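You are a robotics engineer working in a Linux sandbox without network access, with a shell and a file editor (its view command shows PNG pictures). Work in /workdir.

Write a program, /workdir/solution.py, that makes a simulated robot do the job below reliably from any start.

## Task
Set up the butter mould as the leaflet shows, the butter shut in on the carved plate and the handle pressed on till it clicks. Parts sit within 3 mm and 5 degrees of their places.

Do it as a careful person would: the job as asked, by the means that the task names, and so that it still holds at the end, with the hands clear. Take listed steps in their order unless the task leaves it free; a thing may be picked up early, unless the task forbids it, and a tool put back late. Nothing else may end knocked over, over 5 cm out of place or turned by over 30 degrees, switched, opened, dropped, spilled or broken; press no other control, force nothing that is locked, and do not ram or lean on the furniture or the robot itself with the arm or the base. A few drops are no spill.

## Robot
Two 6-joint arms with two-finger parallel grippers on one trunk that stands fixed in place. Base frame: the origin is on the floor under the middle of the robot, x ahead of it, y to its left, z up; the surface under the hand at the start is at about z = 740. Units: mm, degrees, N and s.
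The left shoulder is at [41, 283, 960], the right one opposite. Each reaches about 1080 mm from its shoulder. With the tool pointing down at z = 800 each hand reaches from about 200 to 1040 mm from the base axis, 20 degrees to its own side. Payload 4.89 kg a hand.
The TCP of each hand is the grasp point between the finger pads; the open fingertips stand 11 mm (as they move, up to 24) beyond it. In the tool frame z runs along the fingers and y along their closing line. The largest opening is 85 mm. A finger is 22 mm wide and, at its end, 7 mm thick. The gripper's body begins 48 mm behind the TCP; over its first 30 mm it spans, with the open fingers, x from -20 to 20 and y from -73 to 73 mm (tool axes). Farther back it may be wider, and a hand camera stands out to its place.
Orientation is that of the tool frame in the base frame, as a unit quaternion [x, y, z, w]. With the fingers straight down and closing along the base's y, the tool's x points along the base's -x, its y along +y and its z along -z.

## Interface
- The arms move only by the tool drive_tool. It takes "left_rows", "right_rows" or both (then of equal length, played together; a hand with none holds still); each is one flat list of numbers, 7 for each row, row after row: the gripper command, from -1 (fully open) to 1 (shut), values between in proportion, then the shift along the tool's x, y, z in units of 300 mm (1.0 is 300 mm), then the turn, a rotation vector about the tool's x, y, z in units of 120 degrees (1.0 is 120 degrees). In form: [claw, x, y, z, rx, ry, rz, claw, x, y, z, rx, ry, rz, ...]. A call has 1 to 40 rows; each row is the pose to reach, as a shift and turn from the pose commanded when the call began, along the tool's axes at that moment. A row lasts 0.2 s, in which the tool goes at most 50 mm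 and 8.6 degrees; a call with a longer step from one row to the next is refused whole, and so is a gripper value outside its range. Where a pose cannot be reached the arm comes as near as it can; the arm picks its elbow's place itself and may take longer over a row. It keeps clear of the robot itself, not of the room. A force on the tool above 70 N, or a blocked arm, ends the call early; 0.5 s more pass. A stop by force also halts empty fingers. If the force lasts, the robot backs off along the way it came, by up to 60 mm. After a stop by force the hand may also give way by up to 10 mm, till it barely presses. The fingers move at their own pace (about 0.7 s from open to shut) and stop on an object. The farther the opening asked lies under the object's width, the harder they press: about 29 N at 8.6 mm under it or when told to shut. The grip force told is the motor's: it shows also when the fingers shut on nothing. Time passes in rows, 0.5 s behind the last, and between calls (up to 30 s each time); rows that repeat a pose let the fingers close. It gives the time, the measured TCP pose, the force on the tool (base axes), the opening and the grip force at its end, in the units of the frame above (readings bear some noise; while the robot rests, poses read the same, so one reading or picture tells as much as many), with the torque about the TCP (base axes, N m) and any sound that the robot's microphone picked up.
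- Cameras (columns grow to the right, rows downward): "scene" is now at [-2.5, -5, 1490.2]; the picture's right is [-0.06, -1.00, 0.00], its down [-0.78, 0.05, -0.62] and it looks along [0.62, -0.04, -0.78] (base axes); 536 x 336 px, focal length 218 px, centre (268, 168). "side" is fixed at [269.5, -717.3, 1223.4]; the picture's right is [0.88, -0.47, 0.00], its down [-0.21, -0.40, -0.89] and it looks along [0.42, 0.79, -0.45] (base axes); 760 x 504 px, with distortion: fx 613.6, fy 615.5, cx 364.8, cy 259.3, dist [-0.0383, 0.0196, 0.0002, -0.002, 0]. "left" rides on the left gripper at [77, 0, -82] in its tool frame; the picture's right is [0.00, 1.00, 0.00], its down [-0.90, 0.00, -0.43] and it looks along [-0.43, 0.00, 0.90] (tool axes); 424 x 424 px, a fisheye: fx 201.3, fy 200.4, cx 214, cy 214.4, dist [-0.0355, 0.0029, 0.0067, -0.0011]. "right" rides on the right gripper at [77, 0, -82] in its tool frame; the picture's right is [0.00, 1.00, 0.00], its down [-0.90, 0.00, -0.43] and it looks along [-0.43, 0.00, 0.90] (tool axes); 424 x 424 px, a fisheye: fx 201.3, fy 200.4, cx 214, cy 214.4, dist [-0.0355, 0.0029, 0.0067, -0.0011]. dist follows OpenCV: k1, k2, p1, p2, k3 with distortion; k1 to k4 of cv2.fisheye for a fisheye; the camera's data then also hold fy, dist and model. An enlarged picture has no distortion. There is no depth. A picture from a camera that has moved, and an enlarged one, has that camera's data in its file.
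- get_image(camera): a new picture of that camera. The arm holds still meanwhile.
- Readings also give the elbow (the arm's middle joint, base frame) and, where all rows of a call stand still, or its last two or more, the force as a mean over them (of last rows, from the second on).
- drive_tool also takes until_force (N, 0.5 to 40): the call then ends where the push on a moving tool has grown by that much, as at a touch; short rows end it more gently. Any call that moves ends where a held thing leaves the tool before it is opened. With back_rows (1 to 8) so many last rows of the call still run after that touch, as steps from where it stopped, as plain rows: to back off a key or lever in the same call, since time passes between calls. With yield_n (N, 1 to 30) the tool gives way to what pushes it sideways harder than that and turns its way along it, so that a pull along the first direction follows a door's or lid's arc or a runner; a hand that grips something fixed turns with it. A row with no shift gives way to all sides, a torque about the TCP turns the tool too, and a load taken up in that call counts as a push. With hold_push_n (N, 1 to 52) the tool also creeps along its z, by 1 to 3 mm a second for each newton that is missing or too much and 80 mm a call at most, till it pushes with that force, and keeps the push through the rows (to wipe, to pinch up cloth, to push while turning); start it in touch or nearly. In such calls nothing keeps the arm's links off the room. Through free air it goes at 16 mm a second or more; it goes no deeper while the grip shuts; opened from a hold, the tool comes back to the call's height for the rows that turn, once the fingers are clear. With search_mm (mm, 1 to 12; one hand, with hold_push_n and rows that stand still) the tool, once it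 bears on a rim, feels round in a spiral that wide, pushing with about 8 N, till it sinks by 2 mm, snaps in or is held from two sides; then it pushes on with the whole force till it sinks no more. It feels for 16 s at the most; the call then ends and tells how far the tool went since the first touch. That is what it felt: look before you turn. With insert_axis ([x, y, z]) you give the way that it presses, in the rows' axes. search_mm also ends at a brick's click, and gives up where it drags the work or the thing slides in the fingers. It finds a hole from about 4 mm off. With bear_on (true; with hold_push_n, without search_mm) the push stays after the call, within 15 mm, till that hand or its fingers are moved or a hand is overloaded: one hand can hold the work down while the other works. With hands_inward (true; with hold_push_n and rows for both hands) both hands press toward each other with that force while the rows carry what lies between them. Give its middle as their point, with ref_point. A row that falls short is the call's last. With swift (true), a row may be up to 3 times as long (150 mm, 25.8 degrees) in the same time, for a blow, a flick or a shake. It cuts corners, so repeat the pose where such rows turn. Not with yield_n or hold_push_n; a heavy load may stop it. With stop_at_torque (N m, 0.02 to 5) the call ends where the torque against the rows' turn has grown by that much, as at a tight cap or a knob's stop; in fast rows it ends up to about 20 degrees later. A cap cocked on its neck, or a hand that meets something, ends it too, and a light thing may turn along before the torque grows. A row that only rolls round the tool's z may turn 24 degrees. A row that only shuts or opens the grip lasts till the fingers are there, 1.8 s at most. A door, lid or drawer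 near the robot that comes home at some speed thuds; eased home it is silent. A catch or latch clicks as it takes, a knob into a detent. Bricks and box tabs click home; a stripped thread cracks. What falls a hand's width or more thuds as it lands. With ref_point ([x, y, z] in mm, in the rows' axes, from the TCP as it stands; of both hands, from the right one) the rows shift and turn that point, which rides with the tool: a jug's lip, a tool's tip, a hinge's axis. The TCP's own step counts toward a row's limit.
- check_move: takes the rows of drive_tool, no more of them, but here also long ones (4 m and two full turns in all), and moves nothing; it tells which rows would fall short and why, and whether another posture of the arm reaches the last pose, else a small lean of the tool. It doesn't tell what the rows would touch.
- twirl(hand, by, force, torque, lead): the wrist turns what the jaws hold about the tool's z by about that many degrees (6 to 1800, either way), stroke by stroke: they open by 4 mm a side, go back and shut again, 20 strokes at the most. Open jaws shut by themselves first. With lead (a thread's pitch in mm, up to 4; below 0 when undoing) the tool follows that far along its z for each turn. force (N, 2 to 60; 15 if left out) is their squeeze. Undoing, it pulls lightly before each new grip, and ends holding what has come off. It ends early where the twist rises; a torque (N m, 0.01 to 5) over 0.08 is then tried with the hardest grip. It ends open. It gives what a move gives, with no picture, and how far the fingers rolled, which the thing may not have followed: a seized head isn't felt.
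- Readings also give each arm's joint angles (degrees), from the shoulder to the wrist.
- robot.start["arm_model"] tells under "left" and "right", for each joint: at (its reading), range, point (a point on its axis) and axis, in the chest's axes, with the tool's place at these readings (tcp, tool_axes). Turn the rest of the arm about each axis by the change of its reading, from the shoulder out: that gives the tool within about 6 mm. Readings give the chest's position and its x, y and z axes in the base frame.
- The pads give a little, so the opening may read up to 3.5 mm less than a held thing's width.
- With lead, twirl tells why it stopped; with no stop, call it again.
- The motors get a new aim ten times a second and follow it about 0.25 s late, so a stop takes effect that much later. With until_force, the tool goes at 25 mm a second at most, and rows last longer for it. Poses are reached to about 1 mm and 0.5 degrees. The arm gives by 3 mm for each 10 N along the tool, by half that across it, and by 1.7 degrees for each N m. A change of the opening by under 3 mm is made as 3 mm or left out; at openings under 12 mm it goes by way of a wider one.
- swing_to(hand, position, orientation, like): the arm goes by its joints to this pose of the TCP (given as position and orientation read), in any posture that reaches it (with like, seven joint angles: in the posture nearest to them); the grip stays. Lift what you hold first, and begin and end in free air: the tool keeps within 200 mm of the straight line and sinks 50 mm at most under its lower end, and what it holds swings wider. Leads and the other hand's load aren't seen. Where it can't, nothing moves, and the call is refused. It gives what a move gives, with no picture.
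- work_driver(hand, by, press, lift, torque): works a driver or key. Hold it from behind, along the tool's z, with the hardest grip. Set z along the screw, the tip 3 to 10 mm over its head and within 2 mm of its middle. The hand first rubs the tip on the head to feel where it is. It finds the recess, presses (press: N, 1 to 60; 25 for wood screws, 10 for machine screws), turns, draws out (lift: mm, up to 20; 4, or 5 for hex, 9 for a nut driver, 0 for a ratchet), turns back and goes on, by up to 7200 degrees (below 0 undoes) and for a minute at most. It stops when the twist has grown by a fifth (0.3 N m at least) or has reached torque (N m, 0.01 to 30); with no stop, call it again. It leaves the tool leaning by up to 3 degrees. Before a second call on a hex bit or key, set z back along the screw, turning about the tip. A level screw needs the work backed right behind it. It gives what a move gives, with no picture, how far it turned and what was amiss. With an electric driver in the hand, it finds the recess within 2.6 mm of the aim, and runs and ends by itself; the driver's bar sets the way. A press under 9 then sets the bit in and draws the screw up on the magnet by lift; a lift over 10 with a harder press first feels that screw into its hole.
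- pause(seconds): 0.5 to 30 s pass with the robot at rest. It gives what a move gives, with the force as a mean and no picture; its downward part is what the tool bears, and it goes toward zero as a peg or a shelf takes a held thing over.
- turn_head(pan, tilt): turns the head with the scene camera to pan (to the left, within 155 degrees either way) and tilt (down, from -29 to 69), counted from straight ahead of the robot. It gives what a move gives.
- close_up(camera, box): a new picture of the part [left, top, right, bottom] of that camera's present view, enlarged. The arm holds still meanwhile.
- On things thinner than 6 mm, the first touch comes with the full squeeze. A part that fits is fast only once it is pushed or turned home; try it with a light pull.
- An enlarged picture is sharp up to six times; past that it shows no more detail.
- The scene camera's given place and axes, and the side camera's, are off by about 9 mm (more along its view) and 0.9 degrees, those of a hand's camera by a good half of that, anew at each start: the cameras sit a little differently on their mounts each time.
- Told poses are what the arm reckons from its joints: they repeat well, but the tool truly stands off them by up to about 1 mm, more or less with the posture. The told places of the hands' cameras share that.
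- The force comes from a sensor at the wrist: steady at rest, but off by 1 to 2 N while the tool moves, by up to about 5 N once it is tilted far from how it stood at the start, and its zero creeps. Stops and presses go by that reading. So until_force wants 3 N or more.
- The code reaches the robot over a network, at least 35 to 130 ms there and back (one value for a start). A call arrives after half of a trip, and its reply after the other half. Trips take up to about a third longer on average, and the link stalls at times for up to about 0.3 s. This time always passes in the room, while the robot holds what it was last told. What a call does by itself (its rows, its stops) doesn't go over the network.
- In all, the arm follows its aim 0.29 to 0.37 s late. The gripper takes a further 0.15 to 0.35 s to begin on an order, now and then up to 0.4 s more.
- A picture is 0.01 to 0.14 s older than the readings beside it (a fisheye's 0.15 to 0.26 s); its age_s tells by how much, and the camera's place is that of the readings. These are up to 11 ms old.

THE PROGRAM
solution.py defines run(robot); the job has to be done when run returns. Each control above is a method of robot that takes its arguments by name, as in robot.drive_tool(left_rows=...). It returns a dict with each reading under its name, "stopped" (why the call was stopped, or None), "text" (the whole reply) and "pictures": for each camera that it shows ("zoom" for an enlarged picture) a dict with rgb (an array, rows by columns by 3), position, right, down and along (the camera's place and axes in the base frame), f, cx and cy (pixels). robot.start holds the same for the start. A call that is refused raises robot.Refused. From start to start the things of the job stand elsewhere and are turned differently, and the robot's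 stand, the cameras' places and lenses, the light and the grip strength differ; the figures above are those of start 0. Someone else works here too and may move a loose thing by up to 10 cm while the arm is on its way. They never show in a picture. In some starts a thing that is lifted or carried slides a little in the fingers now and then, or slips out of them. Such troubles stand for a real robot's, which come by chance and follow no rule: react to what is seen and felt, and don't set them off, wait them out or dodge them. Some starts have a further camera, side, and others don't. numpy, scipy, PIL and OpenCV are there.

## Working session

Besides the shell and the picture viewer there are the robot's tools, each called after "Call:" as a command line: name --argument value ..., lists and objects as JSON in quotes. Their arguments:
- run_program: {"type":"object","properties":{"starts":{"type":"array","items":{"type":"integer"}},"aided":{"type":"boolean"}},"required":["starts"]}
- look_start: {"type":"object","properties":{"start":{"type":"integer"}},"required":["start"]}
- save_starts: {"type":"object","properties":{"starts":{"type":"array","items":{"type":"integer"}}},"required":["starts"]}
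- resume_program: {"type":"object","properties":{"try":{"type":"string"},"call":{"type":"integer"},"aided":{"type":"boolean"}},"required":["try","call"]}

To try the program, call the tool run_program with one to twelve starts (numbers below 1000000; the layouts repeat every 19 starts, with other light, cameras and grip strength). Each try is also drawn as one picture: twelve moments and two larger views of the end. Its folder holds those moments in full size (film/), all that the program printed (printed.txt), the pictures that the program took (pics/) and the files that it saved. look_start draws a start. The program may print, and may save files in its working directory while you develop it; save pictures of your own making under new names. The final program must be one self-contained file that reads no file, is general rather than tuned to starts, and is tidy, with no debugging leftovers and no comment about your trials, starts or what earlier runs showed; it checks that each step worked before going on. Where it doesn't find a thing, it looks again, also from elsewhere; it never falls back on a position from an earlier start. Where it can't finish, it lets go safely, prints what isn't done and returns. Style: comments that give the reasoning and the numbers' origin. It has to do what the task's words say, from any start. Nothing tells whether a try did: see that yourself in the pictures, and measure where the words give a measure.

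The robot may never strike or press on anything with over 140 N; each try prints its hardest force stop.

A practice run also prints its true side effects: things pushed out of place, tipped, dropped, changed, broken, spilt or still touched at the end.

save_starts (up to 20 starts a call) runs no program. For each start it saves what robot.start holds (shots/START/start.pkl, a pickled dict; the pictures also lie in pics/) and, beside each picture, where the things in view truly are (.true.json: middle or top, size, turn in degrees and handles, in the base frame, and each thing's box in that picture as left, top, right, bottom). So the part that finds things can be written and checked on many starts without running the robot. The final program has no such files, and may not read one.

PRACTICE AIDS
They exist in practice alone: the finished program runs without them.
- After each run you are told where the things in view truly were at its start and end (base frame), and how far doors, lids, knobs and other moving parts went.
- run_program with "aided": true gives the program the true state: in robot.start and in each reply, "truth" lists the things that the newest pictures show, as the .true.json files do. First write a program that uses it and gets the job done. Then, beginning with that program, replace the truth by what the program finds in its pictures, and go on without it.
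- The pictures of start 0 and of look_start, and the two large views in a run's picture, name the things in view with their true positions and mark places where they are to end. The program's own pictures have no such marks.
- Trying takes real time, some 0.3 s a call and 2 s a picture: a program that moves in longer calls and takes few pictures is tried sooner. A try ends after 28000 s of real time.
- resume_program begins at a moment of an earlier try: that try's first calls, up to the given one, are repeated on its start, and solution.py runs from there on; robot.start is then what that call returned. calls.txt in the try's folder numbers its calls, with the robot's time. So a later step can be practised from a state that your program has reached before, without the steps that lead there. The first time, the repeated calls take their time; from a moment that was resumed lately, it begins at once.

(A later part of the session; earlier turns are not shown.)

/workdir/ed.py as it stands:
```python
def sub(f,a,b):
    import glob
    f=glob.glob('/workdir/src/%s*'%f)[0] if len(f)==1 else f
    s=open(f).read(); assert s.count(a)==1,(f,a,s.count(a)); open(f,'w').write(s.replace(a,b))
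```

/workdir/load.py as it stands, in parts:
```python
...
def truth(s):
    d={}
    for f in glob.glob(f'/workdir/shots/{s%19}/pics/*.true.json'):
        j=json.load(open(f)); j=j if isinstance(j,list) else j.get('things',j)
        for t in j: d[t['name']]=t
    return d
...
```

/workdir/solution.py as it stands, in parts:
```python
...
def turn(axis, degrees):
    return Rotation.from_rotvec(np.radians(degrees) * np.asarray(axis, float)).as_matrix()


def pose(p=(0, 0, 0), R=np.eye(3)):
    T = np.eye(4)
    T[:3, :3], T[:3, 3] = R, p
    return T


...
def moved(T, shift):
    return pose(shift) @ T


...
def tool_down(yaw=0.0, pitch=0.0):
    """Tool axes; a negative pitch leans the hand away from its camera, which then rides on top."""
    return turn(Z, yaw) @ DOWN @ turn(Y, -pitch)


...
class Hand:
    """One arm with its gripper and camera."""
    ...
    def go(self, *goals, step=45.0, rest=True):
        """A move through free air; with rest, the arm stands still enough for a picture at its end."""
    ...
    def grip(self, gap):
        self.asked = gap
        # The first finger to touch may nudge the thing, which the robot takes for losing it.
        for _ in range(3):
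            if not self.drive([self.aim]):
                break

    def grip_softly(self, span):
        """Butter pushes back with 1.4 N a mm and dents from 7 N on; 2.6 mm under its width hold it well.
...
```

```bash
cd /workdir; cat src/e_plan.py
```

```text
# ---------------------------------------------------------------- planning

LIFT = 30           # mm straight up after a grip, which clears the racks
HOVER = 22          # mm over the first possible touch, in case the part has slid down in the fingers
CLEARANCE = 1.5     # mm between the fingers and what is not to be gripped; the arm is true to about 1
SLACK = 6           # mm that a part may be let go higher than planned, if it sits deeper in the fingers


class Room:
    """The (shape, pose) things that a hand and its load have to keep clear of."""

    def __init__(self, things):
        self.things = things
        self.clouds = [apply(T, shape.points) for shape, T in things]
        self.bounds = [(cloud.min(0) - (6, 6, 200), cloud.max(0) + 6) for cloud in self.clouds]

    def touches(self, shape, T, margin):
        """Convex solids overlap only where an edge of one runs through the other."""
        cloud = apply(T, shape.points)
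        low, high = cloud.min(0) - margin, cloud.max(0) + margin
        for thing, theirs, (a, b) in zip(self.things, self.clouds, self.bounds):
            if (a < high).all() and (b > low).all():
                mine = cloud[((cloud > a - margin) & (cloud < b + margin)).all(1)]
                theirs = theirs[((theirs > low) & (theirs < high)).all(1)]
                if (depth_in([thing], mine) > -margin).any() or (depth_in([(shape, T)], theirs) > -margin).any():
                    return True
        return False

    def admits(self, hand, T):
        """Whether the arm reaches the pose with its wrist (62 mm about each housing) in free air."""
        knuckles = hand.arm.knuckles(T)
        return knuckles is not None and depth_in(self.things, knuckles).max() < -62 - 10

    def route(self, hand, goal):
        """Waypoints to the goal, as low as is safe, since what slips out should not fall far."""
        # The fingers open or close on the way, and grow longer as they close.
        fingers = {gripper(round(hand.gap)), gripper(round(hand.gap if hand.load else hand.asked))}

        def free(a, b, margin):
            poses = [T for T in line(a, b, 15, 6) if min(apart(T, end)[0] for end in (hand.aim, goal)) > 20]
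            return not any(any(self.touches(shape, T, margin) for shape in fingers) or hand.load
                           and self.touches(hand.load.kind.shape, T @ hand.held, 1.4 * margin) for T in poses)

        def aloft(T, z, inward):
            """Over T; nearer to the shoulder where the arm is too short for that."""
            tries = (moved(T, (z - T[2, 3]) * Z - d * hand.arm.outward(T)) for d in range(inward, 200, 10))
            return next((U for U in tries if hand.arm.knuckles(U) is not None), T)

        if not hand.load and free(hand.aim, goal, 10):
            return [goal]
        # Margins for the ways up, across and down. Close beside something the upright ones have to be narrow,
        # and where the hand is all but touching, straight up is still the best way out.
        margins = (10, 10, 10), (0.5, 10, 0.5), (-30, 10, 0.5)
        for margins, rise, inward in itertools.product(margins, range(0, 260, 20), (0, 60)):
            z = max(hand.aim[2, 3], goal[2, 3]) + rise
            way = [hand.aim, aloft(hand.aim, z, inward), aloft(goal, z, inward), goal]
            if all(map(free, way, way[1:], margins)):
                return way[1:]
        raise Trouble(f"the {hand.name} hand has no clear way")


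@cache
def grasps(kind, grip):
    """The ways to hold a part by one pair of faces: tool poses in its frame, and a cost for a poor hold."""
    shape, frame = kind.shape, turn(Z, grip.about_z) @ turn(X, grip.about_x)
    axis, plane, span = frame[:, 1], frame.T[[0, 2]], np.arange(-150, 151)

    def solid(offset):
        points = grid(span, span) @ plane + (grip.middle + offset) * axis
        return depth_in([(shape, np.eye(4))], points).reshape(len(span), -1) > 0

    faces = solid(1.2 - grip.width / 2) & solid(grip.width / 2 - 1.2)
    wider = solid(-3 - grip.width / 2) | solid(grip.width / 2 + 3)
    # Each point stands for 5.5 mm2. The pad's rim alone is no hold, and its last row stays free,
    # since in a deeper grip the palm hides a wall's far end.
    pad = grid(np.linspace(-9.6, 9.6, 8), [0], np.arange(-1, -24, -2.0))
    tools, costs = [], []
    for degrees in range(0, 360, 6):
        R = frame @ turn(Y, degrees)
        across, _, deep = np.abs(shape.points @ R).max(0)
        tips = grid(np.arange(-(across // 9), across // 9 + 1) * 9, [grip.middle],
                    np.arange(-(deep // 2), deep // 2 + 1) * 2) @ R.T
        touch, blocked = (mask[tuple(np.round((tips[:, None] + points @ R.T) @ plane.T - span[0]).astype(int).T)].T
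                          for mask, points in ((faces, pad), (wider, pad + 2 * Z)))
        good = ((touch.sum(1) > 5) & touch[:, np.abs(pad[:, 0]) < 5].any(1)
                & ~touch[:, pad[:, 2] < -22].any(1) & ~blocked.any(1))
        tips, touch = tips[good], touch[good]
        contact = touch @ pad / touch.sum(1)[:, None]
        # A hold far from the centre of mass lets the part turn between the pads.
        lever = np.linalg.norm(np.cross(tips + contact @ R.T - shape.core.mean(0), axis), axis=1)
        cost = 2 * np.exp(-5.5 * touch.sum(1) / 200) + (lever / (15 if kind.soft else 50)) ** 2 + contact[:, 2] / 200
        for flip in (np.eye(3), turn(Z, 180)):
            tools += [pose(tip - tip_reach(grip.width) * R[:, 2], R @ flip) for tip in tips]
            costs += list(cost)
    return np.array(tools), np.array(costs)


def steps_to_upright(kind, up):
    """How many times a part with this side up has to be set down before it stands as in the mould.

    The fingers can't span its length, so it is only ever turned about y or z, a quarter at a time."""
    if (abs(up[2]) if kind.soft else up[2]) > 0.75:
        return 0
    return 1 if (up[2] > -0.5 if kind.round else abs(up[0]) > 0.75) else 2


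def resting_side(kind, up):
    """The side that comes up when a part held with this side up is let go on a flat top."""
    return max((rest @ R for rest in kind.rests for R in kind.likenesses), key=lambda side: side @ up)


@dataclass
class Transfer:
    """One pick and place: to the seat, or else to a free spot, to turn the part over or fetch it nearer."""
    hand: Hand
    to_seat: bool
    pick: np.ndarray     # the tool's pose
    held: np.ndarray     # the part's pose in the tool's frame
    up: np.ndarray       # the side of the part that is to end up on top
    roll: float          # degrees by which the pads meet the part askew
    width: float         # of the part between the pads, once they lie flat on it
    span: float          # of the part along the closing line, as it lies
    opening: int


class Planner:
    """Finds the cheapest transfers that take a part at pose T to its seat, or a step toward that."""

    def __init__(self, kind, T, seat, room, spots, may_fetch=True):
        self.kind, self.T, self.seat, self.room, self.spots = kind, T, seat, room, spots
        self.may_fetch = may_fetch

    def leads_on(self, T, hands, may_fetch):
        """Whether there would be a transfer with the part at this other pose."""
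        return any(Planner(self.kind, T, self.seat, self.room, self.spots, may_fetch).transfers(hands))

    def aims(self, up, by_edges, roll):
        """(to the seat or not, the side to end on top, the cost of the steps still to come)."""
        kind, steps = self.kind, steps_to_upright(self.kind, up)
        # With a finger under one edge it can only be set down on the other, and tips flat when let go.
        fetch = [(False, up if by_edges else resting_side(kind, up), 3.5 + 2.5 * steps)] if self.may_fetch else []
        if by_edges:
            return fetch
        sides = [Z, resting_side(kind, X), resting_side(kind, -X)] + ([] if kind.round else [-Z])
        return ([(True, side, 0) for side in ([Z, -Z] if kind.soft else [Z]) if not roll]
                + [(False, side, 2.5 + 2.5 * steps_to_upright(kind, side))
                   for side in sides if steps_to_upright(kind, side) < steps] + fetch)

    def options(self):
        """(cost, the part's pose, the tool's in its frame, width, roll, aim), the cheapest first."""
        kind, found = self.kind, []
        variants = [(self.T @ pose(R=spin), 0, grip) for grip in kind.grips
                    for spin in (kind.likenesses if kind.round else [np.eye(3)])]
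        if self.may_fetch and not kind.round:
            # The pads may have to meet a tilted part askew. That is too unsure a hold for the seat,
            # and by more than 16 degrees they would squeeze it out.
            variants += [(self.T, roll, grip) for grip in kind.grips for roll in (-16, -8, 8, 16)]
        for T, roll, grip in variants:
            tools, poor = grasps(kind, grip)
            # Askew, one face lies lower, and its finger has to reach that much deeper.
            tools = tools @ pose((0, 0, grip.width / 2 * np.sin(np.radians(abs(roll)))))
            tools[:, :3] = Rotation.from_rotvec(np.radians(roll) * tools[:, :3, 0]).as_matrix() @ tools[:, :3]

            def lean(up, spare):
                """The tool's lean with this side of the part up; endless where it reaches far under the part."""
                local = up @ tools[:, :3]
                lowest = local[:, 3] + (local[:, :3] @ gripper(grip.width).hull.T).min(1)
                clear = (lowest > (kind.shape.points @ up).min() + spare) & (np.abs(local[:, 1]) < 0.6)
                return np.where(clear, np.degrees(np.arccos(np.clip(-local[:, 2], -1, 1))), np.inf)

            picking = lean(T[2, :3], -8)
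            # With the camera toward the robot the wrist is in the middle of its range.
            base = poor + abs(roll) / 10 + 0.5 * (picking / 30) ** 2 + 0.15 * tools[:, :3, 0] @ T[0, :3]
            for to_seat, up, extra in self.aims(T[2, :3], grip.about_x % 90, roll):
                placing = lean(up, CLEARANCE)
                cost = base + extra + (1.2 if to_seat else 0.2) * (placing / 30) * (placing / 30 + 0.4)
                usable = (picking < 63) & (placing < (41 if to_seat else 63))
                found += [(cost[i], T, tools[i], grip.width, roll, to_seat, up) for i in np.flatnonzero(usable)]
        return sorted(found, key=lambda option: option[0])

    def can_release(self, tool, width):
        return not any(self.room.touches(gripper(round(width) + wider), backed(tool, d), CLEARANCE)
                       for wider, d in ((RELEASE, 0), (0, 0), (RELEASE, 25), (RELEASE, APPROACH)))

    def fall(self, place, width, most):
        """How far above its place the tool has to stop for the fingers to open freely; None if too far."""
        return next((rise for rise in range(most + 1) if self.can_release(moved(place, rise * Z), width)), None)

    def goals(self, hand, to_seat, up, held, width, start, slack=0):
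        """Poses of the part in which the hand that holds it so can set it down; the handiest first."""
        kind, G = self.kind, inv(held)
        if to_seat:
            groups = [[T for T in (self.seat @ pose(R=R) for R in kind.likenesses) if T[2, :3] @ up > 0.9]]
        else:
            foot = (kind.shape.points @ up).min()
            groups = ([pose(spot - foot * Z, turn(Z, a) @ swing(up, Z)) for a in range(0, 360, 30)]
                      for spot in self.spots)
        for group in groups:
            for T in sorted(group, key=lambda T: abs(yaw_of(T @ G)) + 0.6 * abs(yaw_of(T @ G) - yaw_of(start))):
                low, high = moved(T @ G, to_seat * kind.fall * Z), moved(T @ G, (to_seat * kind.entry + HOVER) * Z)
                # A plan keeps some reach to spare, since the part never sits in the fingers quite as planned.
                spare = 2 * (SLACK - slack) * hand.arm.outward(high)
                if (self.can_release(moved(low, slack * Z), width)
                        and self.room.admits(hand, low) and self.room.admits(hand, moved(high, spare))):
                    yield T

    def transfers(self, hands):
        shape = self.kind.shape
        itself, fits_in_hand = Room([(shape, np.eye(4))]), {}
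        for _, T, G, width, roll, to_seat, up in self.options():
            pick, span = T @ G, round(np.ptp(shape.points @ G[:3, 1])) if roll else width
            if G.tobytes() not in fits_in_hand:
                fits_in_hand[G.tobytes()] = not itself.touches(gripper(span + 3), G, -0.5)
            if not fits_in_hand[G.tobytes()] or self.room.touches(gripper(span), pick, CLEARANCE):
                continue
            able = [hand for hand in hands
                    if all(self.room.admits(hand, U) for U in (pick, backed(pick, APPROACH), moved(pick, LIFT * Z)))]
            openings = (opening for opening in (min(85, span + 24), span + 10) if span + 10 <= opening <= 85
                        and not any(self.room.touches(gripper(opening), backed(pick, d), 1.5) for d in (0, 25, 50)))
            opening = next(openings, None) if able else None
            for hand in able if opening else ():
                if next(self.goals(hand, to_seat, up, inv(G), width, pick), None) is not None:
                    yield Transfer(hand, to_seat, pick, inv(G), up, roll, width, span, opening)

    def pushes(self, hands):
        """(hand, the tool's pose behind the part, the part's shift) for all that shut fingers could do."""
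        shape, T, fingers = self.kind.shape, self.T, gripper(0)
        centre, itself = apply(T, shape.core.mean(0)), Room([(shape, T)])
        heading = np.degrees(np.arctan2(*T[1::-1, np.argmin(np.abs(T[2, :2]))]))
        heights = (apply(T, shape.hull)[:, 2].min() + 5, centre[2] - 2)
        # Upright; leaning back for more reach; leaning to either side, to get in beside something tall.
        leans = np.eye(3), turn(Y, -35), turn(X, -25), turn(X, 25)
        for lean, way, yaw, z in itertools.product(leans, range(0, 360, 45), (0, 90), heights):
            way, R = turn(Z, heading + way) @ X, lean @ tool_down((heading + way + yaw + 90) % 180 - 90)
            behind = (pose((*centre[:2], z) - back * way - tip_reach(0) * R[:, 2], R) for back in range(10, 120, 2))
            start = next((U for U in behind if not itself.touches(fingers, U, 5)), None)
            if start is None or any(self.room.touches(fingers, backed(start, d), CLEARANCE) for d in (0, 25, APPROACH)):
                continue
            able = [hand for hand in hands if all(self.room.admits(hand, backed(start, d)) for d in (0, APPROACH))]
            for distance in range(10, 90, 10):
                end = moved(start, (distance + 6) * way)
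                able = [hand for hand in able if self.room.admits(hand, end)]
                if not able or self.room.touches(fingers, end, CLEARANCE):
                    break
                if distance in (20, 40, 80):
                    yield able[0], start, distance * way

    def shoves(self, hands):
        """First the shortest pushes along a free way that lead to a transfer. Then any toward a free spot
        that meet no more than a rack or the board, since a part that leans on these rides up on them."""
        def free(shift, things):
            return (np.linalg.norm((self.T[:3, 3] + shift - self.seat[:3, 3])[:2]) < 300 and not any(
                sticks_in(self.kind.shape, moved(self.T, share * shift), things) for share in np.linspace(0, 1, 9)))

        @cache
        def helps(*shift):
            return free(np.array(shift), self.room.things) and self.leads_on(moved(self.T, shift), hands, True)

        pushes = sorted(self.pushes(hands), key=lambda push: np.linalg.norm(push[2]).round())
        yield from (push for push in pushes if helps(*push[2]))
        loose = [thing for thing in self.room.things if thing[0] not in (BOARD, *RACKS)]
        target = (*self.spots, self.seat[:3, 3])[0]
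        pushes.sort(key=lambda push: np.linalg.norm(self.T[:3, 3] + push[2] - target))
        yield from (push for push in pushes if free(push[2], loose))
```

```bash
cd /workdir; cat src/f_job.py
```

```text
# ---------------------------------------------------------------- knowing where things are

BEARINGS = (-35, 35)        # degrees; two views this far apart fix a part's height and tilt
ALL_ROUND = (-75, 0, 75)    # for a part that may lie any way up, and half hidden
LEVELS = 9                  # from the table up to the top of the presser


@dataclass(eq=False)
class Part:
    kind: Kind
    seat: np.ndarray             # in the slab's frame
    T: np.ndarray = None         # where it was last seen
    home: np.ndarray = None      # where it was last taken from
    missed: tuple = ()           # the tool's poses at the picks and pushes since it was last held
    done: bool = False

    def untried(self, tool):
        return all(sum(apart(tool, T)) > 15 for T in self.missed)


def ring(centre, radius):
    return centre + radius * np.array([turn(Z, degrees) @ X for degrees in range(0, 360, 30)])


class Workplace:
    """The two hands and what is known of the things on the table."""

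    def __init__(self, robot):
        self.robot = robot
        self.hands = [Hand(robot, "left"), Hand(robot, "right")]
        self.parts = [Part(kind, seat) for kind, seat in STEPS]
        self.slab, self.slab_seen, self.fixed, self.busy = None, True, {}, None

    def things(self, without=None):
        parts = [(part.kind.shape, part.T) for part in self.parts if part.T is not None and part is not without]
        return list(self.fixed.items()) + parts

    def call_out(self, hand):
        """Only one hand is over the table at a time."""
        if self.busy not in (None, hand):
            self.park(self.busy)
        self.busy = hand

    def travel(self, hand, goal):
        self.call_out(hand)
        way = Room(self.things(hand.load)).route(hand, goal)
        hand.go(*way, step=25 if hand.load and hand.load.kind.soft else 45)

    def park(self, hand):
        """High up before its own shoulder, a hand is clear of the table and of the other arm's work."""
        self.busy = None
        self.travel(hand, pose((450, hand.side * 400, 1100), DOWN))
        self.busy = None

    def hands_for(self, point):
        """Both hands, the one on that side first; in the middle the one that is already out."""
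        return sorted(self.hands, key=lambda hand: -hand.side * point[1] - 150 * (hand is self.busy))

    def look(self, centre, radius, bearings, hands=None):
        """Pictures of the ring about the centre, from above and from each of these bearings."""
        room, views = Room(self.things()), []
        screens = [thing for thing in room.things if thing[0] is COUNTER]
        for bearing in bearings:
            # 15 degrees of pitch swing the fingers out of the picture; more of it lengthens the reach.
            for rise, yaw, pitch, hand in itertools.product((0, 50, 110), (bearing, bearing / 3), (15, 30),
                                                            hands or self.hands_for(centre)):
                R = tool_down(yaw, pitch)
                eye = centre + (140 + radius + rise) * (turn(Z, yaw) @ (-np.tan(np.radians(pitch + 13)), 0, 1))
                T = pose(eye - R @ hand.mount[:3, 3], R)
                if (room.admits(hand, T) and not room.touches(gripper(85), T, 25)
                        and not hidden(screens, centre[None], eye, 10)[0]):
                    hand.asked = 85
                    self.travel(hand, T)
                    views.append(hand.view(ring(centre, radius + 25)))
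                    break
        return views

    # ---- the slab and the cameras

    def slab_guesses(self):
        """Where the slab may be by the head camera; if it isn't there, the head looks about."""
        for head in (None, (0, 55), (30, 50), (-30, 50)):
            if head:
                self.robot.turn_head(pan=head[0], tilt=head[1])
            picture = self.robot.get_image(camera="scene")["pictures"]["scene"]
            view = View(picture, pose(picture["position"], camera_axes(picture)))
            # The table is at about 740, and the slab lies on a board of 12 mm.
            yield next(candidates([view], MARBLE_SLAB, (), np.array([650, 0, 752]), 450, tilt=0))

    def find_slab(self):
        """Finds the slab, and by it how each hand's camera sits on its mount and what it takes for white."""
        for guess in self.slab_guesses():
            slab = self.spot_slab(guess)
            if slab is not None:
                self.furnish(slab)
                if all(self.calibrate(hand) for hand in sorted(self.hands, key=lambda h: h is not self.busy)):
                    return
        raise Trouble("the slab was not found")

    def spot_slab(self, guess):
        """The slab's rough pose by its white, if it is within 110 mm of the guess."""
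        views = [view.only(WHITE) for view in self.look(guess[:3, 3], 160, (0,))]
        if not views:
            return None
        rough = next(candidates(views, MARBLE_SLAB, (), apply(guess, (0, 0, BOARD_Z)), 110, tilt=0))
        slab = fit(views, SLAB, rough, freedom=(10, 10, 10, 0.5, 0.5, 5), reach=25)
        if support(views, SLAB, slab, within=3) < 0.5:
            return None
        yaw = np.degrees(np.arctan(slab[1, 0] / slab[0, 0]))
        return pose((*slab[:2, 3], guess[2, 3]), turn(Z, yaw))

    def calibrate(self, hand):
        """Three yaws part the camera's shift from its tilt. Over the slab, its flanks can't mislead the fit."""
        views = []
        for yaw, pitch, height in ((75 * hand.side, -25, 190), (0, 12, 160), (-75 * hand.side, 12, 180)):
            R = tool_down(yaw, pitch)
            eye = self.slab[:3, 3] + (-30, -40 * np.sin(np.radians(yaw)), height)
            self.travel(hand, pose(eye - R @ hand.told_mount[:3, 3], R))
            views.append(hand.view(SLAB.around(self.slab, 20), hand.told_mount))
        error, slab = fit_mount(views, self.slab)
        if support(views, SLAB, slab) < 0.8:
            return False
        marble = apply(slab, grid((-50, 50), np.arange(-80, 81, 4), (0,)))
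        hand.white = np.median(np.vstack([sample(view.rgb, view.pixels(marble)[None])[0] for view in views]), 0)
        hand.mount, hand.slab = hand.told_mount @ error, slab
        self.furnish(slab)
        return True

    def furnish(self, slab):
        """The slab and the room that is to be kept free about it, till board and leaflet have been seen."""
        self.slab = slab
        self.fixed = {shape: slab @ pose(place) for shape, place in (
            (SLAB, (0, 0, 0)), (TABLE, (0, 0, TABLE_Z)), (BOARD, (50, 0, TABLE_Z)),
            (LEAFLET, (270, 0, TABLE_Z)), (COUNTER, (370, -628, TABLE_Z)))}

    def sight_slab(self, hand, views, others):
        """Each posture has its own error of about 1 mm, so a part is set against the slab in the same pictures."""
        others = [thing for thing in others if thing[0] is not SLAB]
        slab = fit(views, SLAB, hand.slab, others, freedom=(3, 3, 0.5, 0.05, 0.05, 1), reach=4)
        self.slab_seen = support(views, SLAB, slab, others) > 0.4
        if not self.slab_seen:
            raise Trouble("the slab is not where it was")
        self.shift_slab(slab)

    def shift_slab(self, slab):
        for part in self.parts:
            if part.done:
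                part.T = slab @ inv(self.slab) @ part.T
        self.slab = self.fixed[SLAB] = slab

    def follow_slab(self):
        """Finds the slab again after it has been moved. Walls on it may hide much of its white."""
        views = self.look(self.slab[:3, 3], 190, ALL_ROUND)
        others = [thing for thing in self.things() if thing[0] in (TABLE, BOARD)]
        rough = next(candidates(views, MARBLE_SLAB, (), apply(self.slab, (0, 0, BOARD_Z)), 130, tilt=0))
        rough = rough if rough[:3, 0] @ self.slab[:3, 0] > 0 else rough @ pose(R=turn(Z, 180))
        slab = fit(views, SLAB, rough, others, freedom=(9, 9, 0.5, 0.05, 0.05, 5), reach=6)
        if support(views, SLAB, slab, others) > 0.4:
            shift = slab @ inv(self.busy.slab)
            for hand in self.hands:
                hand.slab = shift @ hand.slab
            self.shift_slab(slab)

    # ---- the parts

    def survey(self, bearings):
        """Pictures of the table's four quarters, each by the hand on its side."""
        views = []
        for hand in sorted(self.hands, key=lambda hand: hand is not self.busy):
            for x, order in ((-150, 1), (100, -1)):
                views += self.look(apply(self.slab, (x, hand.side * 150, BOARD_Z)), 165, bearings[::order], [hand])
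        return views

    def place_board(self, views):
        """Finds the board within 60 mm of where it is expected."""
        _, T = max((slide(views, BOARD, self.fixed[BOARD] @ pose(R=turn(Z, yaw)), (), (X, Y), 60, 5)
                    for yaw in (-3, 0, 3)), key=lambda pair: pair[0])
        T = fit(views, BOARD, T, freedom=(9, 9, 0.1, 0.02, 0.02, 3), reach=6)
        if support(views, BOARD, T, within=2.5) > 0.35:
            self.fixed[BOARD] = T

    def place_leaflet(self, views):
        """Its foot is where the paper's white begins. Its edges alone could be the board's, or printed lines."""
        along = np.arange(-208, 209, 4)
        paper, table = grid((3, 9, 15), along) @ ((0.7, 0, 1), Y), grid((-3, -9, -15), along) @ (X, Y)

        def white(points, chance):
            return sum((sample(view.tint(WHITE), view.pixels(points)[None])[0] - chance)
                       @ view.inside(view.pixels(points)) for view in views)

        # First its distance and turn, then its place along the foot, then the first two more finely.
        for moves in (grid(range(-60, 61, 6), [0], range(-15, 16, 3)), grid([0], range(-120, 121, 3), [0]),
                      grid(range(-6, 7, 2), [0], range(-3, 4))):
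            self.fixed[LEAFLET] = max((self.fixed[LEAFLET] @ pose((x, y, 0), turn(Z, yaw)) for x, y, yaw in moves),
                                      key=lambda T: white(apply(T, paper), 0.2) - white(apply(T, table), 0))

    def take_stock(self):
        """Where everything is, roughly; the parts are looked at closely when their turn comes."""
        views = self.survey(BEARINGS)
        self.place_board(views)
        self.place_leaflet(views)
        self.fixed.update({rack: self.fixed[BOARD] @ T for rack, T in RACKS.items()})
        walls = [part for part in self.parts if part.kind in (LONG_SIDE, SHORT_END)]
        for part, slot in zip(walls, SLOTS):
            part.T = self.fixed[BOARD] @ slot
        for part in self.parts:
            if part not in walls:
                # Astride the board's edge a part tilts by up to 30 degrees. Any other way up is left to find().
                others, foot = self.things(part), apply(self.slab, (0, 0, TABLE_Z))
                guesses = candidates(views, part.kind, others, foot, 330, levels=2, tilt=35)
                part.T = next(iter(locate(views, part.kind, guesses, others)), None)

    def refresh(self, part, views):
        """Follows a part that has been shifted by a few mm, if the pictures happen to show it."""
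        kind, others, near = part.kind, self.things(part), best_views(views, part.T[:3, 3])
        T = fit(near, kind.shape, home_in(near, kind.shape, part.T, others), others, reach=3)
        if certainty(near, kind, T, others) > max(0.95, certainty(near, kind, part.T, others) + 0.1):
            part.T = T

    def search(self, part, views, centre, radius, known):
        """The poses in which the part may be within the radius, the likeliest first. The known ones are tried too."""
        if not views:
            return []
        # What falls may push its neighbours aside, and would then seem to lie inside of them.
        for other in self.parts:
            if other is not part and other.T is not None and not other.done:
                self.refresh(other, views)
        others, foot = self.things(part), np.r_[centre[:2], self.slab[2, 3] + TABLE_Z]
        guesses = itertools.chain(known, candidates(views, part.kind, others, foot, radius, LEVELS))
        return locate(views, part.kind, guesses, others)

    def inspect(self, part, rough, bearings):
        """Looks closely at where the part should be; tells whether it is there."""
        kind, others = part.kind, self.things(part)
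        part.T = rough
        views = self.look(rough[:3, 3], np.linalg.norm(kind.shape.points, axis=1).max(), bearings)
        part.T = None
        T = fit(views, kind.shape, slide(views, kind.shape, rough, others, (X, Y), 6)[1], others, reach=3)
        if certainty(views, kind, T, others) < 1.1 or sticks_in(kind.shape, T, others):
            T = next(iter(self.search(part, views, rough[:3, 3], 25, [rough, T])), None)
        if T is None or certainty(views, kind, T, others) < 0.85:
            return False
        if kind.round:
            # Its spin can't be seen; the grips count on a level y axis.
            y = unit(np.cross(Z + 1e-3 * X, T[:3, 2]))
            T = pose(T[:3, 3], np.c_[np.cross(y, T[:3, 2]), y, T[:3, 2]])
        part.T = T
        if np.linalg.norm((T - self.slab)[:2, 3]) < 70:
            self.sight_slab(self.busy, views, self.things())
        return True

    def find(self, part):
        """Looks at the part closely. If it is not where it was: around there, then over the whole table."""
        last, shape = part.T, part.kind.shape
        # Down between the walls the butter shows only its far edges.
        bearings = ALL_ROUND if part.kind.soft else BEARINGS
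        if last is not None and would_rest(shape, last, self.things(part)) and self.inspect(part, last, bearings):
            return True
        part.T = None
        known = [T for T in (last, part.home, self.slab @ part.seat) if T is not None]
        for near in (True, False)[last is None:]:
            centre = np.r_[(last if near else self.slab)[:2, 3], self.slab[2, 3] + BOARD_Z]
            views = self.look(centre, 150, ALL_ROUND) if near else self.survey(ALL_ROUND)
            for rough in self.search(part, views, centre, 150 if near else 330, known)[:2]:
                if self.inspect(part, rough, ALL_ROUND):
                    return True
        print(f"The {part.kind.name} was not found.")
        return False

    def free_spots(self, part):
        """Level places with room for the hand about them, the roomiest and nearest first."""
        spots = apply(self.slab, grid(np.arange(-260, 150, 30), np.arange(-230, 231, 30), (BOARD_Z - 1,)))
        outside = (np.abs(apply(inv(self.fixed[BOARD]), spots)[:, :2]) - (150, 300)).max(1)
        spots[:, 2] += np.where(outside < 0, 1, 1 + TABLE_Z - BOARD_Z)
        others = [apply(T, shape.points) for shape, T in self.things(part) if shape not in (TABLE, BOARD)]
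        room = cKDTree(np.vstack(others)[:, :2]).query(spots[:, :2])[0]
        room = np.minimum(room, np.abs(outside) + 30)
        # At 600 mm from the robot the hand can lean every way.
        cost = (np.maximum(130 - room, 0) * 4 + np.abs(np.linalg.norm(spots[:, :2], axis=1) - 600)
                + 0.3 * np.linalg.norm(spots - part.T[:3, 3], axis=1))
        return [spots[i] for i in np.argsort(cost) if room[i] > 80][:8]
```

```bash
cd /workdir; cat src/g_work.py
```

```text
# ---------------------------------------------------------------- the job

# A long side has half a mm of play lengthwise. If one corner catches the groove's end, it turns in the fingers
# and jams. So it dips the other corner in first, slides that to its end of the groove, and only then comes level.
CORNER = pose((-75, 0, -34))
DIP = [CORNER @ pose((along, 0, up), turn(Y, -tilt)) @ inv(CORNER)
       for along, up, tilt in ((4, 15, 4), (4, 5, 4), (-2, 5, 4), (-2, 5, 0), (0, 4, 0))]


class Job(Workplace):
    """Puts the parts in their seats, in the leaflet's order."""

    clicked = False

    def seat_of(self, part):
        """In the base frame. The presser has 1 mm of play, and the handle has to follow it."""
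        if part.kind is PRESSER_HANDLE:
            presser = self.parts[self.parts.index(part) - 1]
            return moved(self.slab @ part.seat, (presser.T - self.slab @ presser.seat)[:3, 3] * (1, 1, 0))
        return self.slab @ part.seat

    def in_seat(self, part, higher=0.0, wider=0.0):
        """Within the task's 3 mm and 5 degrees; the pictures tell this to about 0.5 mm."""
        seat = self.slab @ part.seat
        x, y, z = (part.T - seat)[:3, 3]
        if part.kind.soft:
            # Between the walls only the butter's top shows well. Any way but flat on the plate, that is 11 mm higher.
            z = apply(part.T, BUTTER.hull)[:, 2].max() - apply(seat, BUTTER.hull)[:, 2].max()
            return np.hypot(x, y) < 7 and -7 < z < 6 + higher
        return np.hypot(x, y) < 3 + wider and -3 < z < 3 + higher and part.kind.degrees(part.T, seat) < 5

    def planner(self, part):
        return Planner(part.kind, part.T, self.seat_of(part), Room(self.things(part)), self.free_spots(part))

    def plan(self, part):
        transfers = self.planner(part).transfers(self.hands_for(part.T[:3, 3]))
        for transfer in itertools.islice((transfer for transfer in transfers if part.untried(transfer.pick)), 40):
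            self.call_out(transfer.hand)
            if transfer.hand.can_follow(backed(transfer.pick, APPROACH), transfer.pick):
                return transfer
        return None

    def shove(self, part):
        """Pushes a part that is hemmed in, or out of reach, with shut fingers to where it can be taken."""
        for hand, start, shift in self.planner(part).shoves(self.hands_for(part.T[:3, 3])):
            if part.untried(start):
                hand.asked = 0
                part.missed += (start,)
                self.travel(hand, backed(start, APPROACH))
                # No part takes more than 2 N to slide.
                if not hand.feel(start, moved(start, shift + 12 * unit(shift)), newtons=5):
                    part.T = moved(part.T, shift)
                return hand.go(backed(moved(hand.aim, -3 * unit(shift)), APPROACH))
        raise Trouble(f"there is no way to take the {part.kind.name}")

    # ---- taking

    def pick_up(self, part, transfer):
        hand, kind, others = transfer.hand, part.kind, self.things(part)
        hand.asked, part.T = transfer.opening, transfer.pick @ transfer.held
        part.missed += (transfer.pick,)
        self.travel(hand, backed(transfer.pick, APPROACH))
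        # The last look is by the hand that grips, and shows whether the part has been moved meanwhile.
        views = [hand.view(kind.shape.around(part.T, 10))]
        T = fit(views, kind.shape, part.T, others, (2, 2, 1, 1, 1, 0.01 if kind.round else 1.5), 4, np.eye(3))
        if certainty(views, kind, T, others) < 0.85:
            raise Trouble(f"the {kind.name} is no longer where it was")
        part.T, part.home, pick = T, T, T @ inv(transfer.held)
        if hand.feel(backed(pick, APPROACH - 8), pick, newtons=8, step=5):
            if apart(hand.pose, pick)[0] > 3:
                raise Trouble(f"the fingers met something on their way to the {kind.name}")
            hand.go(backed(hand.aim, 3), rest=False)
        hand.width = transfer.width
        if kind.soft:
            hand.grip_softly(transfer.span)
        else:
            hand.grip(max(0, transfer.width - 10))       # the squeeze is at its full from 8.6 mm under the width
        if not hand.holds() or hand.gap > transfer.span + 3:
            raise Trouble(f"the fingers did not close on the {kind.name} as they should")
        hand.load, hand.held, part.missed = part, transfer.held, ()
        hand.go(moved(hand.aim, LIFT * Z), step=12)
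        self.sight_load(hand, transfer.roll)

    def sight_load(self, hand, roll=0):
        """Finds how the part sits in the fingers. Between the pads it can only slide and turn in their plane,
        unless they met it askew by this roll, which their squeeze may have undone."""
        part, kind = hand.load, hand.load.kind
        shape, others = kind.shape, self.things(part)
        if kind.soft and abs(hand.gap - 45) < 4:
            shape = butter(hand.gap)         # it is as narrow as the fingers squeeze it
        views = [hand.view(shape.around(hand.pose @ hand.held, 15))]
        tool, (place, R) = hand.pose, (hand.held[:3, 3], hand.held[:3, :3])
        starts = (tool @ pose(R=turn(Y, pitch)) @ pose(place, turn(X, share * roll) @ R)
                  for pitch in (0, -4, 4, -8, 8, -13, 13, -19, 19) for share in ((0, 0.5, 1) if roll else (0,)))
        slid = sorted((slide(views, shape, T, others, tool[:3, [0, 2]].T, 14) for T in starts), key=lambda s: -s[0])
        freedom = (5, 0.7, 5, 1, 6, 1) if abs(R[1]).max() > 0.997 and not roll else (5, 3, 5, 8, 6, 3)
        fits = [fit(views, shape, T, others, freedom, 3, tool[:3, :3])
                for T in (tool @ hand.held, *(T for _, T in slid[:5]))]
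        # A slide is the exception, a turn all the more, so they have to show in edges and colour.
        T = max(fits, key=lambda T: evidence(views, shape, T, others)[1] + 60 * colour_match(views, kind, T, others)
                - np.dot((0.3, 1), apart(T, tool @ hand.held)))
        if support(views, shape, T, others) < 0.45:
            raise Trouble(f"the {kind.name} is not in the fingers as it was")
        part.T, hand.held = T, inv(tool) @ T

    # ---- setting down

    def carry(self, hand, to_seat, up):
        """Takes the load to over its seat or a free spot, and gives the pose that it is to have there."""
        part, kind, planner = hand.load, hand.load.kind, self.planner(hand.load)
        goals = planner.goals(hand, to_seat, up, hand.held, hand.gap, hand.aim, SLACK)
        if not to_seat:
            # Best is a pose from which the next step can be taken, and no use the one that it came from.
            goals = [T for T in itertools.islice(goals, 24) if not kind.alike(T, part.home, 30, 20)]
            goals = itertools.chain((T for T in goals if planner.leads_on(T, self.hands, False)), goals)
        for goal in goals:
            above = moved(goal @ inv(hand.held), (to_seat * kind.entry + HOVER) * Z)
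            if to_seat or hand.can_follow(above):
                self.travel(hand, above)
                return goal
        raise Trouble(f"the {kind.name} can't be set down as it is held")

    def set_down(self, hand, up):
        """Sets the load on a free spot, with this side up."""
        part, goal = hand.load, self.carry(hand, False, up)
        with suppress(Trouble):
            self.sight_load(hand)
        place = goal @ inv(hand.held)
        fall = self.planner(part).fall(place, hand.gap, 3 * SLACK) or 0
        # Butter would be dented by a push that the wrist can feel, so it goes by sight alone.
        hand.feel(moved(place, (fall + (0.5 if part.kind.soft else -3)) * Z), newtons=4)
        part.T = goal
        hand.let_go()

    def insert(self, hand, up):
        """Lowers the load into its seat by sight, and tries again from just above if it stops short."""
        part, kind = hand.load, hand.load.kind
        way_round = inv(self.seat_of(part)) @ self.carry(hand, True, up)

        def sight():
            """The tool's pose with the part in its seat."""
            self.sight_load(hand)
            self.sight_slab(hand, [hand.view(SLAB.around(self.slab, 6))], self.things())
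            return self.seat_of(part) @ way_round @ inv(hand.held)

        place = sight()
        # Slots and chamfers catch a part from 2 mm off, so these nudges cover errors of twice that.
        for nudge in ((0, 0, 0), (0, 0, 0), (1.5, 1.5, 0), (-1.5, -1.5, 0), (1.5, -1.5, 0), (-1.5, 1.5, 0)):
            above = moved(place, (kind.entry + 6) * Z)
            hand.go(moved(hand.aim, max(0, above[2, 3] - hand.aim[2, 3]) * Z), above, step=15)
            place = moved(sight(), nudge)
            fall = self.planner(part).fall(place, hand.gap, kind.fall + SLACK)
            if fall is None:
                break
            way = ([place @ hand.held @ T @ inv(hand.held) for T in DIP] if kind is LONG_SIDE
                   else [moved(place, (kind.entry + 3) * Z)])
            # The butter and what goes on top of it are only laid down; the rest is pushed home.
            hand.feel(*way, moved(place, (fall if kind.fall else -2.5) * Z),
                      newtons=4 if kind.fall or kind.round else 10)
            place = sight()
            # The handle's bore is too close a fit for the arm. Once it is on the peg's chamfer, it finds its own way.
            if self.in_seat(part, higher=11.5 if kind.round else fall):
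                part.T = self.seat_of(part) @ way_round
                return hand.let_go()
        raise Trouble(f"the {kind.name} did not go into its seat")

    def recover(self):
        """After a trouble: sets down what is still held, and takes the hand back into free air."""
        hand = self.busy
        if hand is None:
            return
        with suppress(Trouble):
            if hand.load:
                hand.go(moved(hand.aim, HOVER * Z), step=15)
                self.set_down(hand, resting_side(hand.load.kind, hand.load.T[2, :3]))
                return
        with suppress(Trouble):
            if hand.load:
                hand.feel(moved(hand.aim, ((self.slab - hand.aim)[2, 3] + TABLE_Z) * Z), newtons=4)
        with suppress(Trouble):
            hand.let_go()

    # ---- the whole

    def put_in(self, part):
        """Looks, takes and sets down, till the part is seen in its seat. An overturned wall needs four rounds."""
        part.done = False
        for _ in range(16):
            try:
                if not self.slab_seen:
                    self.follow_slab()
                if not self.find(part):
                    break
                # Before it clicks, the handle stands 1.5 mm higher on its peg, and the presser is yet to be centred.
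                if self.in_seat(part, higher=1.5 * part.kind.round, wider=2 * part.kind.round):
                    part.T, part.done = self.seat_of(part) if part.kind.soft else part.T, True
                    return
                if transfer := self.plan(part):
                    self.pick_up(part, transfer)
                    (self.insert if transfer.to_seat else self.set_down)(transfer.hand, transfer.up)
                else:
                    self.shove(part)
            except Trouble as trouble:
                print(f"Looking again, as {trouble}.")
                self.recover()
        raise Trouble(f"the {part.kind.name} could not be put in its seat")

    def press(self, handle):
        """The click takes 17 N. Butter gives way to that slowly, so the press is a short one with shut fingers.

        The arm gives 3 mm for each 10 N and lags its aim, hence the depth that is asked."""
        above = pose(handle.T[:3, 3] + (21 + tip_reach(0) + 12) * Z, DOWN)
        hand = self.hands_for(above[:3, 3])[0]
        hand.asked = 0
        self.travel(hand, above)
        for depth in (18, 21, 24):
            if not hand.feel(moved(above, -18 * Z), newtons=3, step=2):
                break
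            hand.settle()
            touch = moved(above, (hand.pose - above)[2, 3] * Z)
            hand.drive([moved(touch, -depth * Z)] * 2 + [moved(touch, Z)] * 3)
            self.clicked = "snap" in hand.reply["text"]
            hand.go(above, step=15)
            if self.clicked:
                return
        raise Trouble("the handle did not click")

    def square_up(self):
        """The butter lands with a bounce, and may then keep the walls leaning by 2 degrees. Closing the fingers on
        the long sides, to 1 mm under the 68 that these span, stands them upright and centres what is between them."""
        hand = self.hands_for(self.slab[:3, 3])[0]
        self.call_out(hand)
        # The fingertips reach 7 mm down the walls, which leaves the palm 6 mm above the handle.
        place = pose((0, 0, 56 - 7 + tip_reach(67)), tool_down(np.copysign(90, yaw_of(hand.aim))))
        hand.asked = 67 + RELEASE
        self.travel(hand, backed(self.slab @ place, APPROACH))
        self.sight_slab(hand, [hand.view(SLAB.around(self.slab, 6))], self.things())
        if not hand.feel(self.slab @ place, newtons=4):
            hand.grip(67)
        hand.let_go()

    def astray(self):
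        """The parts that are put in and in sight, but no longer in their seats."""
        views = self.look(apply(self.slab, (0, 0, 45)), 80, BEARINGS)
        with suppress(Trouble):
            self.sight_slab(self.busy, views, self.things())
        astray = []
        for part in self.parts:
            if part.done and part.kind not in (CARVED_PLATE, BUTTER_PAT):
                shape, others = part.kind.shape, self.things(part)
                part.T = fit(views, shape, part.T, others, (2, 2, 2, 2, 2, 2), 3)
                if support(views, shape, part.T, others) < 0.4 or not self.in_seat(part):
                    astray.append(part)
        return astray

    def work(self):
        for hand in self.hands:
            self.park(hand)
        self.find_slab()
        self.take_stock()
        for part in self.parts:
            if part.kind is BUTTER_PAT:
                # This is the last moment at which a wall can still be put right.
                for wall in self.astray():
                    self.put_in(wall)
            if part.kind is MOULD_PRESSER:
                self.square_up()
            self.put_in(part)
        self.press(self.parts[-1])
        self.square_up()
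        for part in self.astray():
            part.done = False

    def finish(self):
        """Leaves the hands empty and clear, and tells what is not done."""
        if self.busy:
            if self.busy.load:
                self.recover()
            with suppress(Trouble):
                self.park(self.busy)
        undone = [f"the {part.kind.name} is not in its seat" for part in self.parts if not part.done]
        undone += [] if self.clicked else ["the handle is not pressed on"]
        print(f"Not done: {'; '.join(undone)}." if undone else "The mould is set up and the handle has clicked.")


def run(robot):
    job = Job(robot)
    try:
        job.work()
    except (Trouble, robot.Refused) as trouble:
        print(f"Stopping, as {trouble}.")
    job.finish()
```

```bash
cd /workdir; PYTHONPATH=. python3 - <<'EOF'
from ed import sub
sub('d','''        """Butter pushes back with 1.4 N a mm and dents from 7 N on; 2.6 mm under its width hold it well.

        Met askew it is wider, by this span, and once it is felt the fingers close in small steps."""
        self.grip(span + 2)
        self.grip(span - 2.6)
        while self.squeeze < 2.5 and self.asked > self.width - 2.5:
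            gap = max(self.width - 2.6, self.asked - (1.2 if self.squeeze > 0.5 else 3.1))
            # The fingers make no step of under 3 mm, so a small one goes by way of a wider opening.
            if self.asked - gap < 3:
                self.grip(self.asked + 3.1)
            self.grip(gap)
''','''        """Butter pushes back with 2.3 N for each mm of the gap, and dents from 7 N on; 2 to 4 N hold it well.

        A long closing may overshoot on so soft a thing. So the fingers come up to it in two of their shortest
        steps (2.6 mm are made as 3), aimed 2.5 mm under its span. If it turns and gives, they begin anew."""
        for _ in range(8):
            self.grip(span + 3.4)
            self.grip(self.gap - 2.6)
            self.grip(self.gap - 2.6)
            span = self.gap + self.squeeze / 2.3
            if self.squeeze > 1.8 or span < self.width - 4:
                break
''')
EOF
cat > exp14.py <<'EOF'
def job(robot):
    rng=np.random.default_rng(int(abs(robot.start['right_position'][0]*10))+1)
    h=Hand(robot,'right'); out=open('grips.txt','w'); h.width=45
    def where():
        t=robot.truth['cold butter pat'][-1]; return pose(np.array(t['centre'])+(0,0,23.7),tool_down((t['yaw']+90)%180-90))
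    drive=h.drive; log=[]
    def logged(poses,**k):
        s=drive(poses,**k); log.append('%.1f>%.1f/%.1f%s'%(h.asked,h.gap,h.squeeze,'!' if s else '')); return s
    h.drive=logged
    h.go(moved(where(),90*Z)); h.grip(69)
    for k in range(3): robot.get_image(camera='right'); h.go(moved(where(),55*Z))
    robot.get_image(camera='right')
    P=where(); h.go(P,step=15)
    for k in range(75):
        h.asked=rng.choice([55,69,85]); h.go(P@pose((0,rng.uniform(-1.3,1.3),0),turn(Z,rng.uniform(-1,1))),rest=False)
        if k%3==0 and h.asked<85: h.grip(85); h.grip(69)
        log.clear(); h.grip_softly(45 if k%5 else 49)
        if k%15==14:
            A=h.aim; h.go(moved(A,4*Z),step=4); h.go(A,step=4)
        print(k,' '.join(log),file=out,flush=True)
        h.grip(59)
    h.grip(70); h.go(moved(h.aim,90*Z))
EOF
head -30 devrun.py; cat build.py; head -5 exp12.py; python3 build.py devrun.py exp14.py; tail -40 solution.py | head -30
```

```text
def eul(T): return np.r_[T[:3,3],Rotation.from_matrix(T[:3,:3]).as_euler('xyz',degrees=True)]
def fmt(T): return 'None' if T is None else '['+' '.join('%.1f'%v for v in eul(T))+']'
np.set_printoptions(precision=2,suppress=True,linewidth=200)
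import time, traceback
_view=Hand.view
def view(self,*a,**k):
    v=_view(self,*a,**k); self.robot.marks.append(dict(tag=self.robot.tag,call=len(self.robot.log),camera=v.camera,tool=v.hand[0][1],gap=self.gap,white=self.white,name=self.name,held=self.held,
        parts=[None if p.T is None else p.T.copy() for p in JOB[0].parts],slab=JOB[0].slab)); return v
Hand.view=view
JOB=[]; LAST={}
def _log(job,*a):
    r=job.robot
    with open('log.txt','a') as f: print('%3d %5.0f'%(len(r.log),r.clock),*a,file=f)
def _wrap(name,after=None):
    f=getattr(Job,name)
    def g(self,*a,**k):
        old=self.robot.tag; self.robot.tag=old+'/'+name; t=time.process_time(); LAST.clear() if name in('inspect','sight_load','sight_slab') else 0
        try:
            out=f(self,*a,**k)
            if after: _log(self,name,after(self,out,*a),'cpu %.0f'%(time.process_time()-t))
            return out
        except Trouble as e:
            _log(self,name,'TROUBLE',e,_last()); NT[0]+=1
            if NT[0]>LIMIT: raise Enough()
            raise
        finally: self.robot.tag=old
    setattr(Job,name,g)
def _spy(name):
    f=globals()[name]
    def g(*a,**k):
import sys,glob
extra=sys.argv[1:]
s=''.join(open(f).read() for f in sorted(glob.glob('/workdir/src/*.py')))
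if extra: s+="\nimport sys; sys.path.insert(0,'/workdir')\n"+''.join(open(f).read() for f in extra)
open('/workdir/solution.py','w').write(s)
def job(robot):
    rng=np.random.default_rng(int(abs(robot.start['right_position'][0]*10)))
    h=Hand(robot,'right'); out=open('grips.txt','w')
    def where():
        t=robot.truth['cold butter pat'][-1]; return pose(np.array(t['centre'])+(0,0,23.7),tool_down((t['yaw']+90)%180-90))
_wrap('plan',lambda j,t,p:t and f'{t.hand.name} seat={t.to_seat} up={t.up} roll={t.roll} w={t.width} open={t.opening} lean={angle(t.pick[:3,2],-Z):.0f} yaw={yaw_of(t.pick):.0f} held={fmt(t.held)}')
_wrap('pick_up',lambda j,o,p,t:f'gap {t.hand.gap} {t.hand.squeeze} N')
_wrap('sight_load',lambda j,o,h,*a:f'held {fmt(h.held)} {_rel(j,h.load)} {_last()} F {h.reply[h.name+"_force"][2]} sq {h.squeeze}')
_wrap('sight_slab',lambda j,o,h,*a:f'{fmt(inv(h.slab)@j.slab)} {_last()}' )
_wrap('insert',lambda *a:''); _wrap('set_down',lambda *a:''); _wrap('recover',lambda *a:''); _wrap('press',lambda j,*a:j.clicked)
_wrap('astray',lambda j,o:[p.kind.name for p in o]+[_rel(j,p) for p in j.parts if p.done])
_wrap('square_up',lambda j,o:f'{j.busy.name}')
_init=Job.__init__
def init(self,robot): JOB[:]=[self]; _init(self,robot)
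Job.__init__=init
_run=run
def run(robot):
    import harness
    robot=harness.Rec(robot); robot.tag=''
    try: (globals().get('job') or _run)(robot)
    except Enough: print('ENOUGH')
    except Exception: print(traceback.format_exc())
    robot.save()
def job(robot):
    rng=np.random.default_rng(int(abs(robot.start['right_position'][0]*10))+1)
    h=Hand(robot,'right'); out=open('grips.txt','w'); h.width=45
    def where():
        t=robot.truth['cold butter pat'][-1]; return pose(np.array(t['centre'])+(0,0,23.7),tool_down((t['yaw']+90)%180-90))
    drive=h.drive; log=[]
    def logged(poses,**k):
        s=drive(poses,**k); log.append('%.1f>%.1f/%.1f%s'%(h.asked,h.gap,h.squeeze,'!' if s else '')); return s
    h.drive=logged
    h.go(moved(where(),90*Z)); h.grip(69)
    for k in range(3): robot.get_image(camera='right'); h.go(moved(where(),55*Z))
    robot.get_image(camera='right')
```

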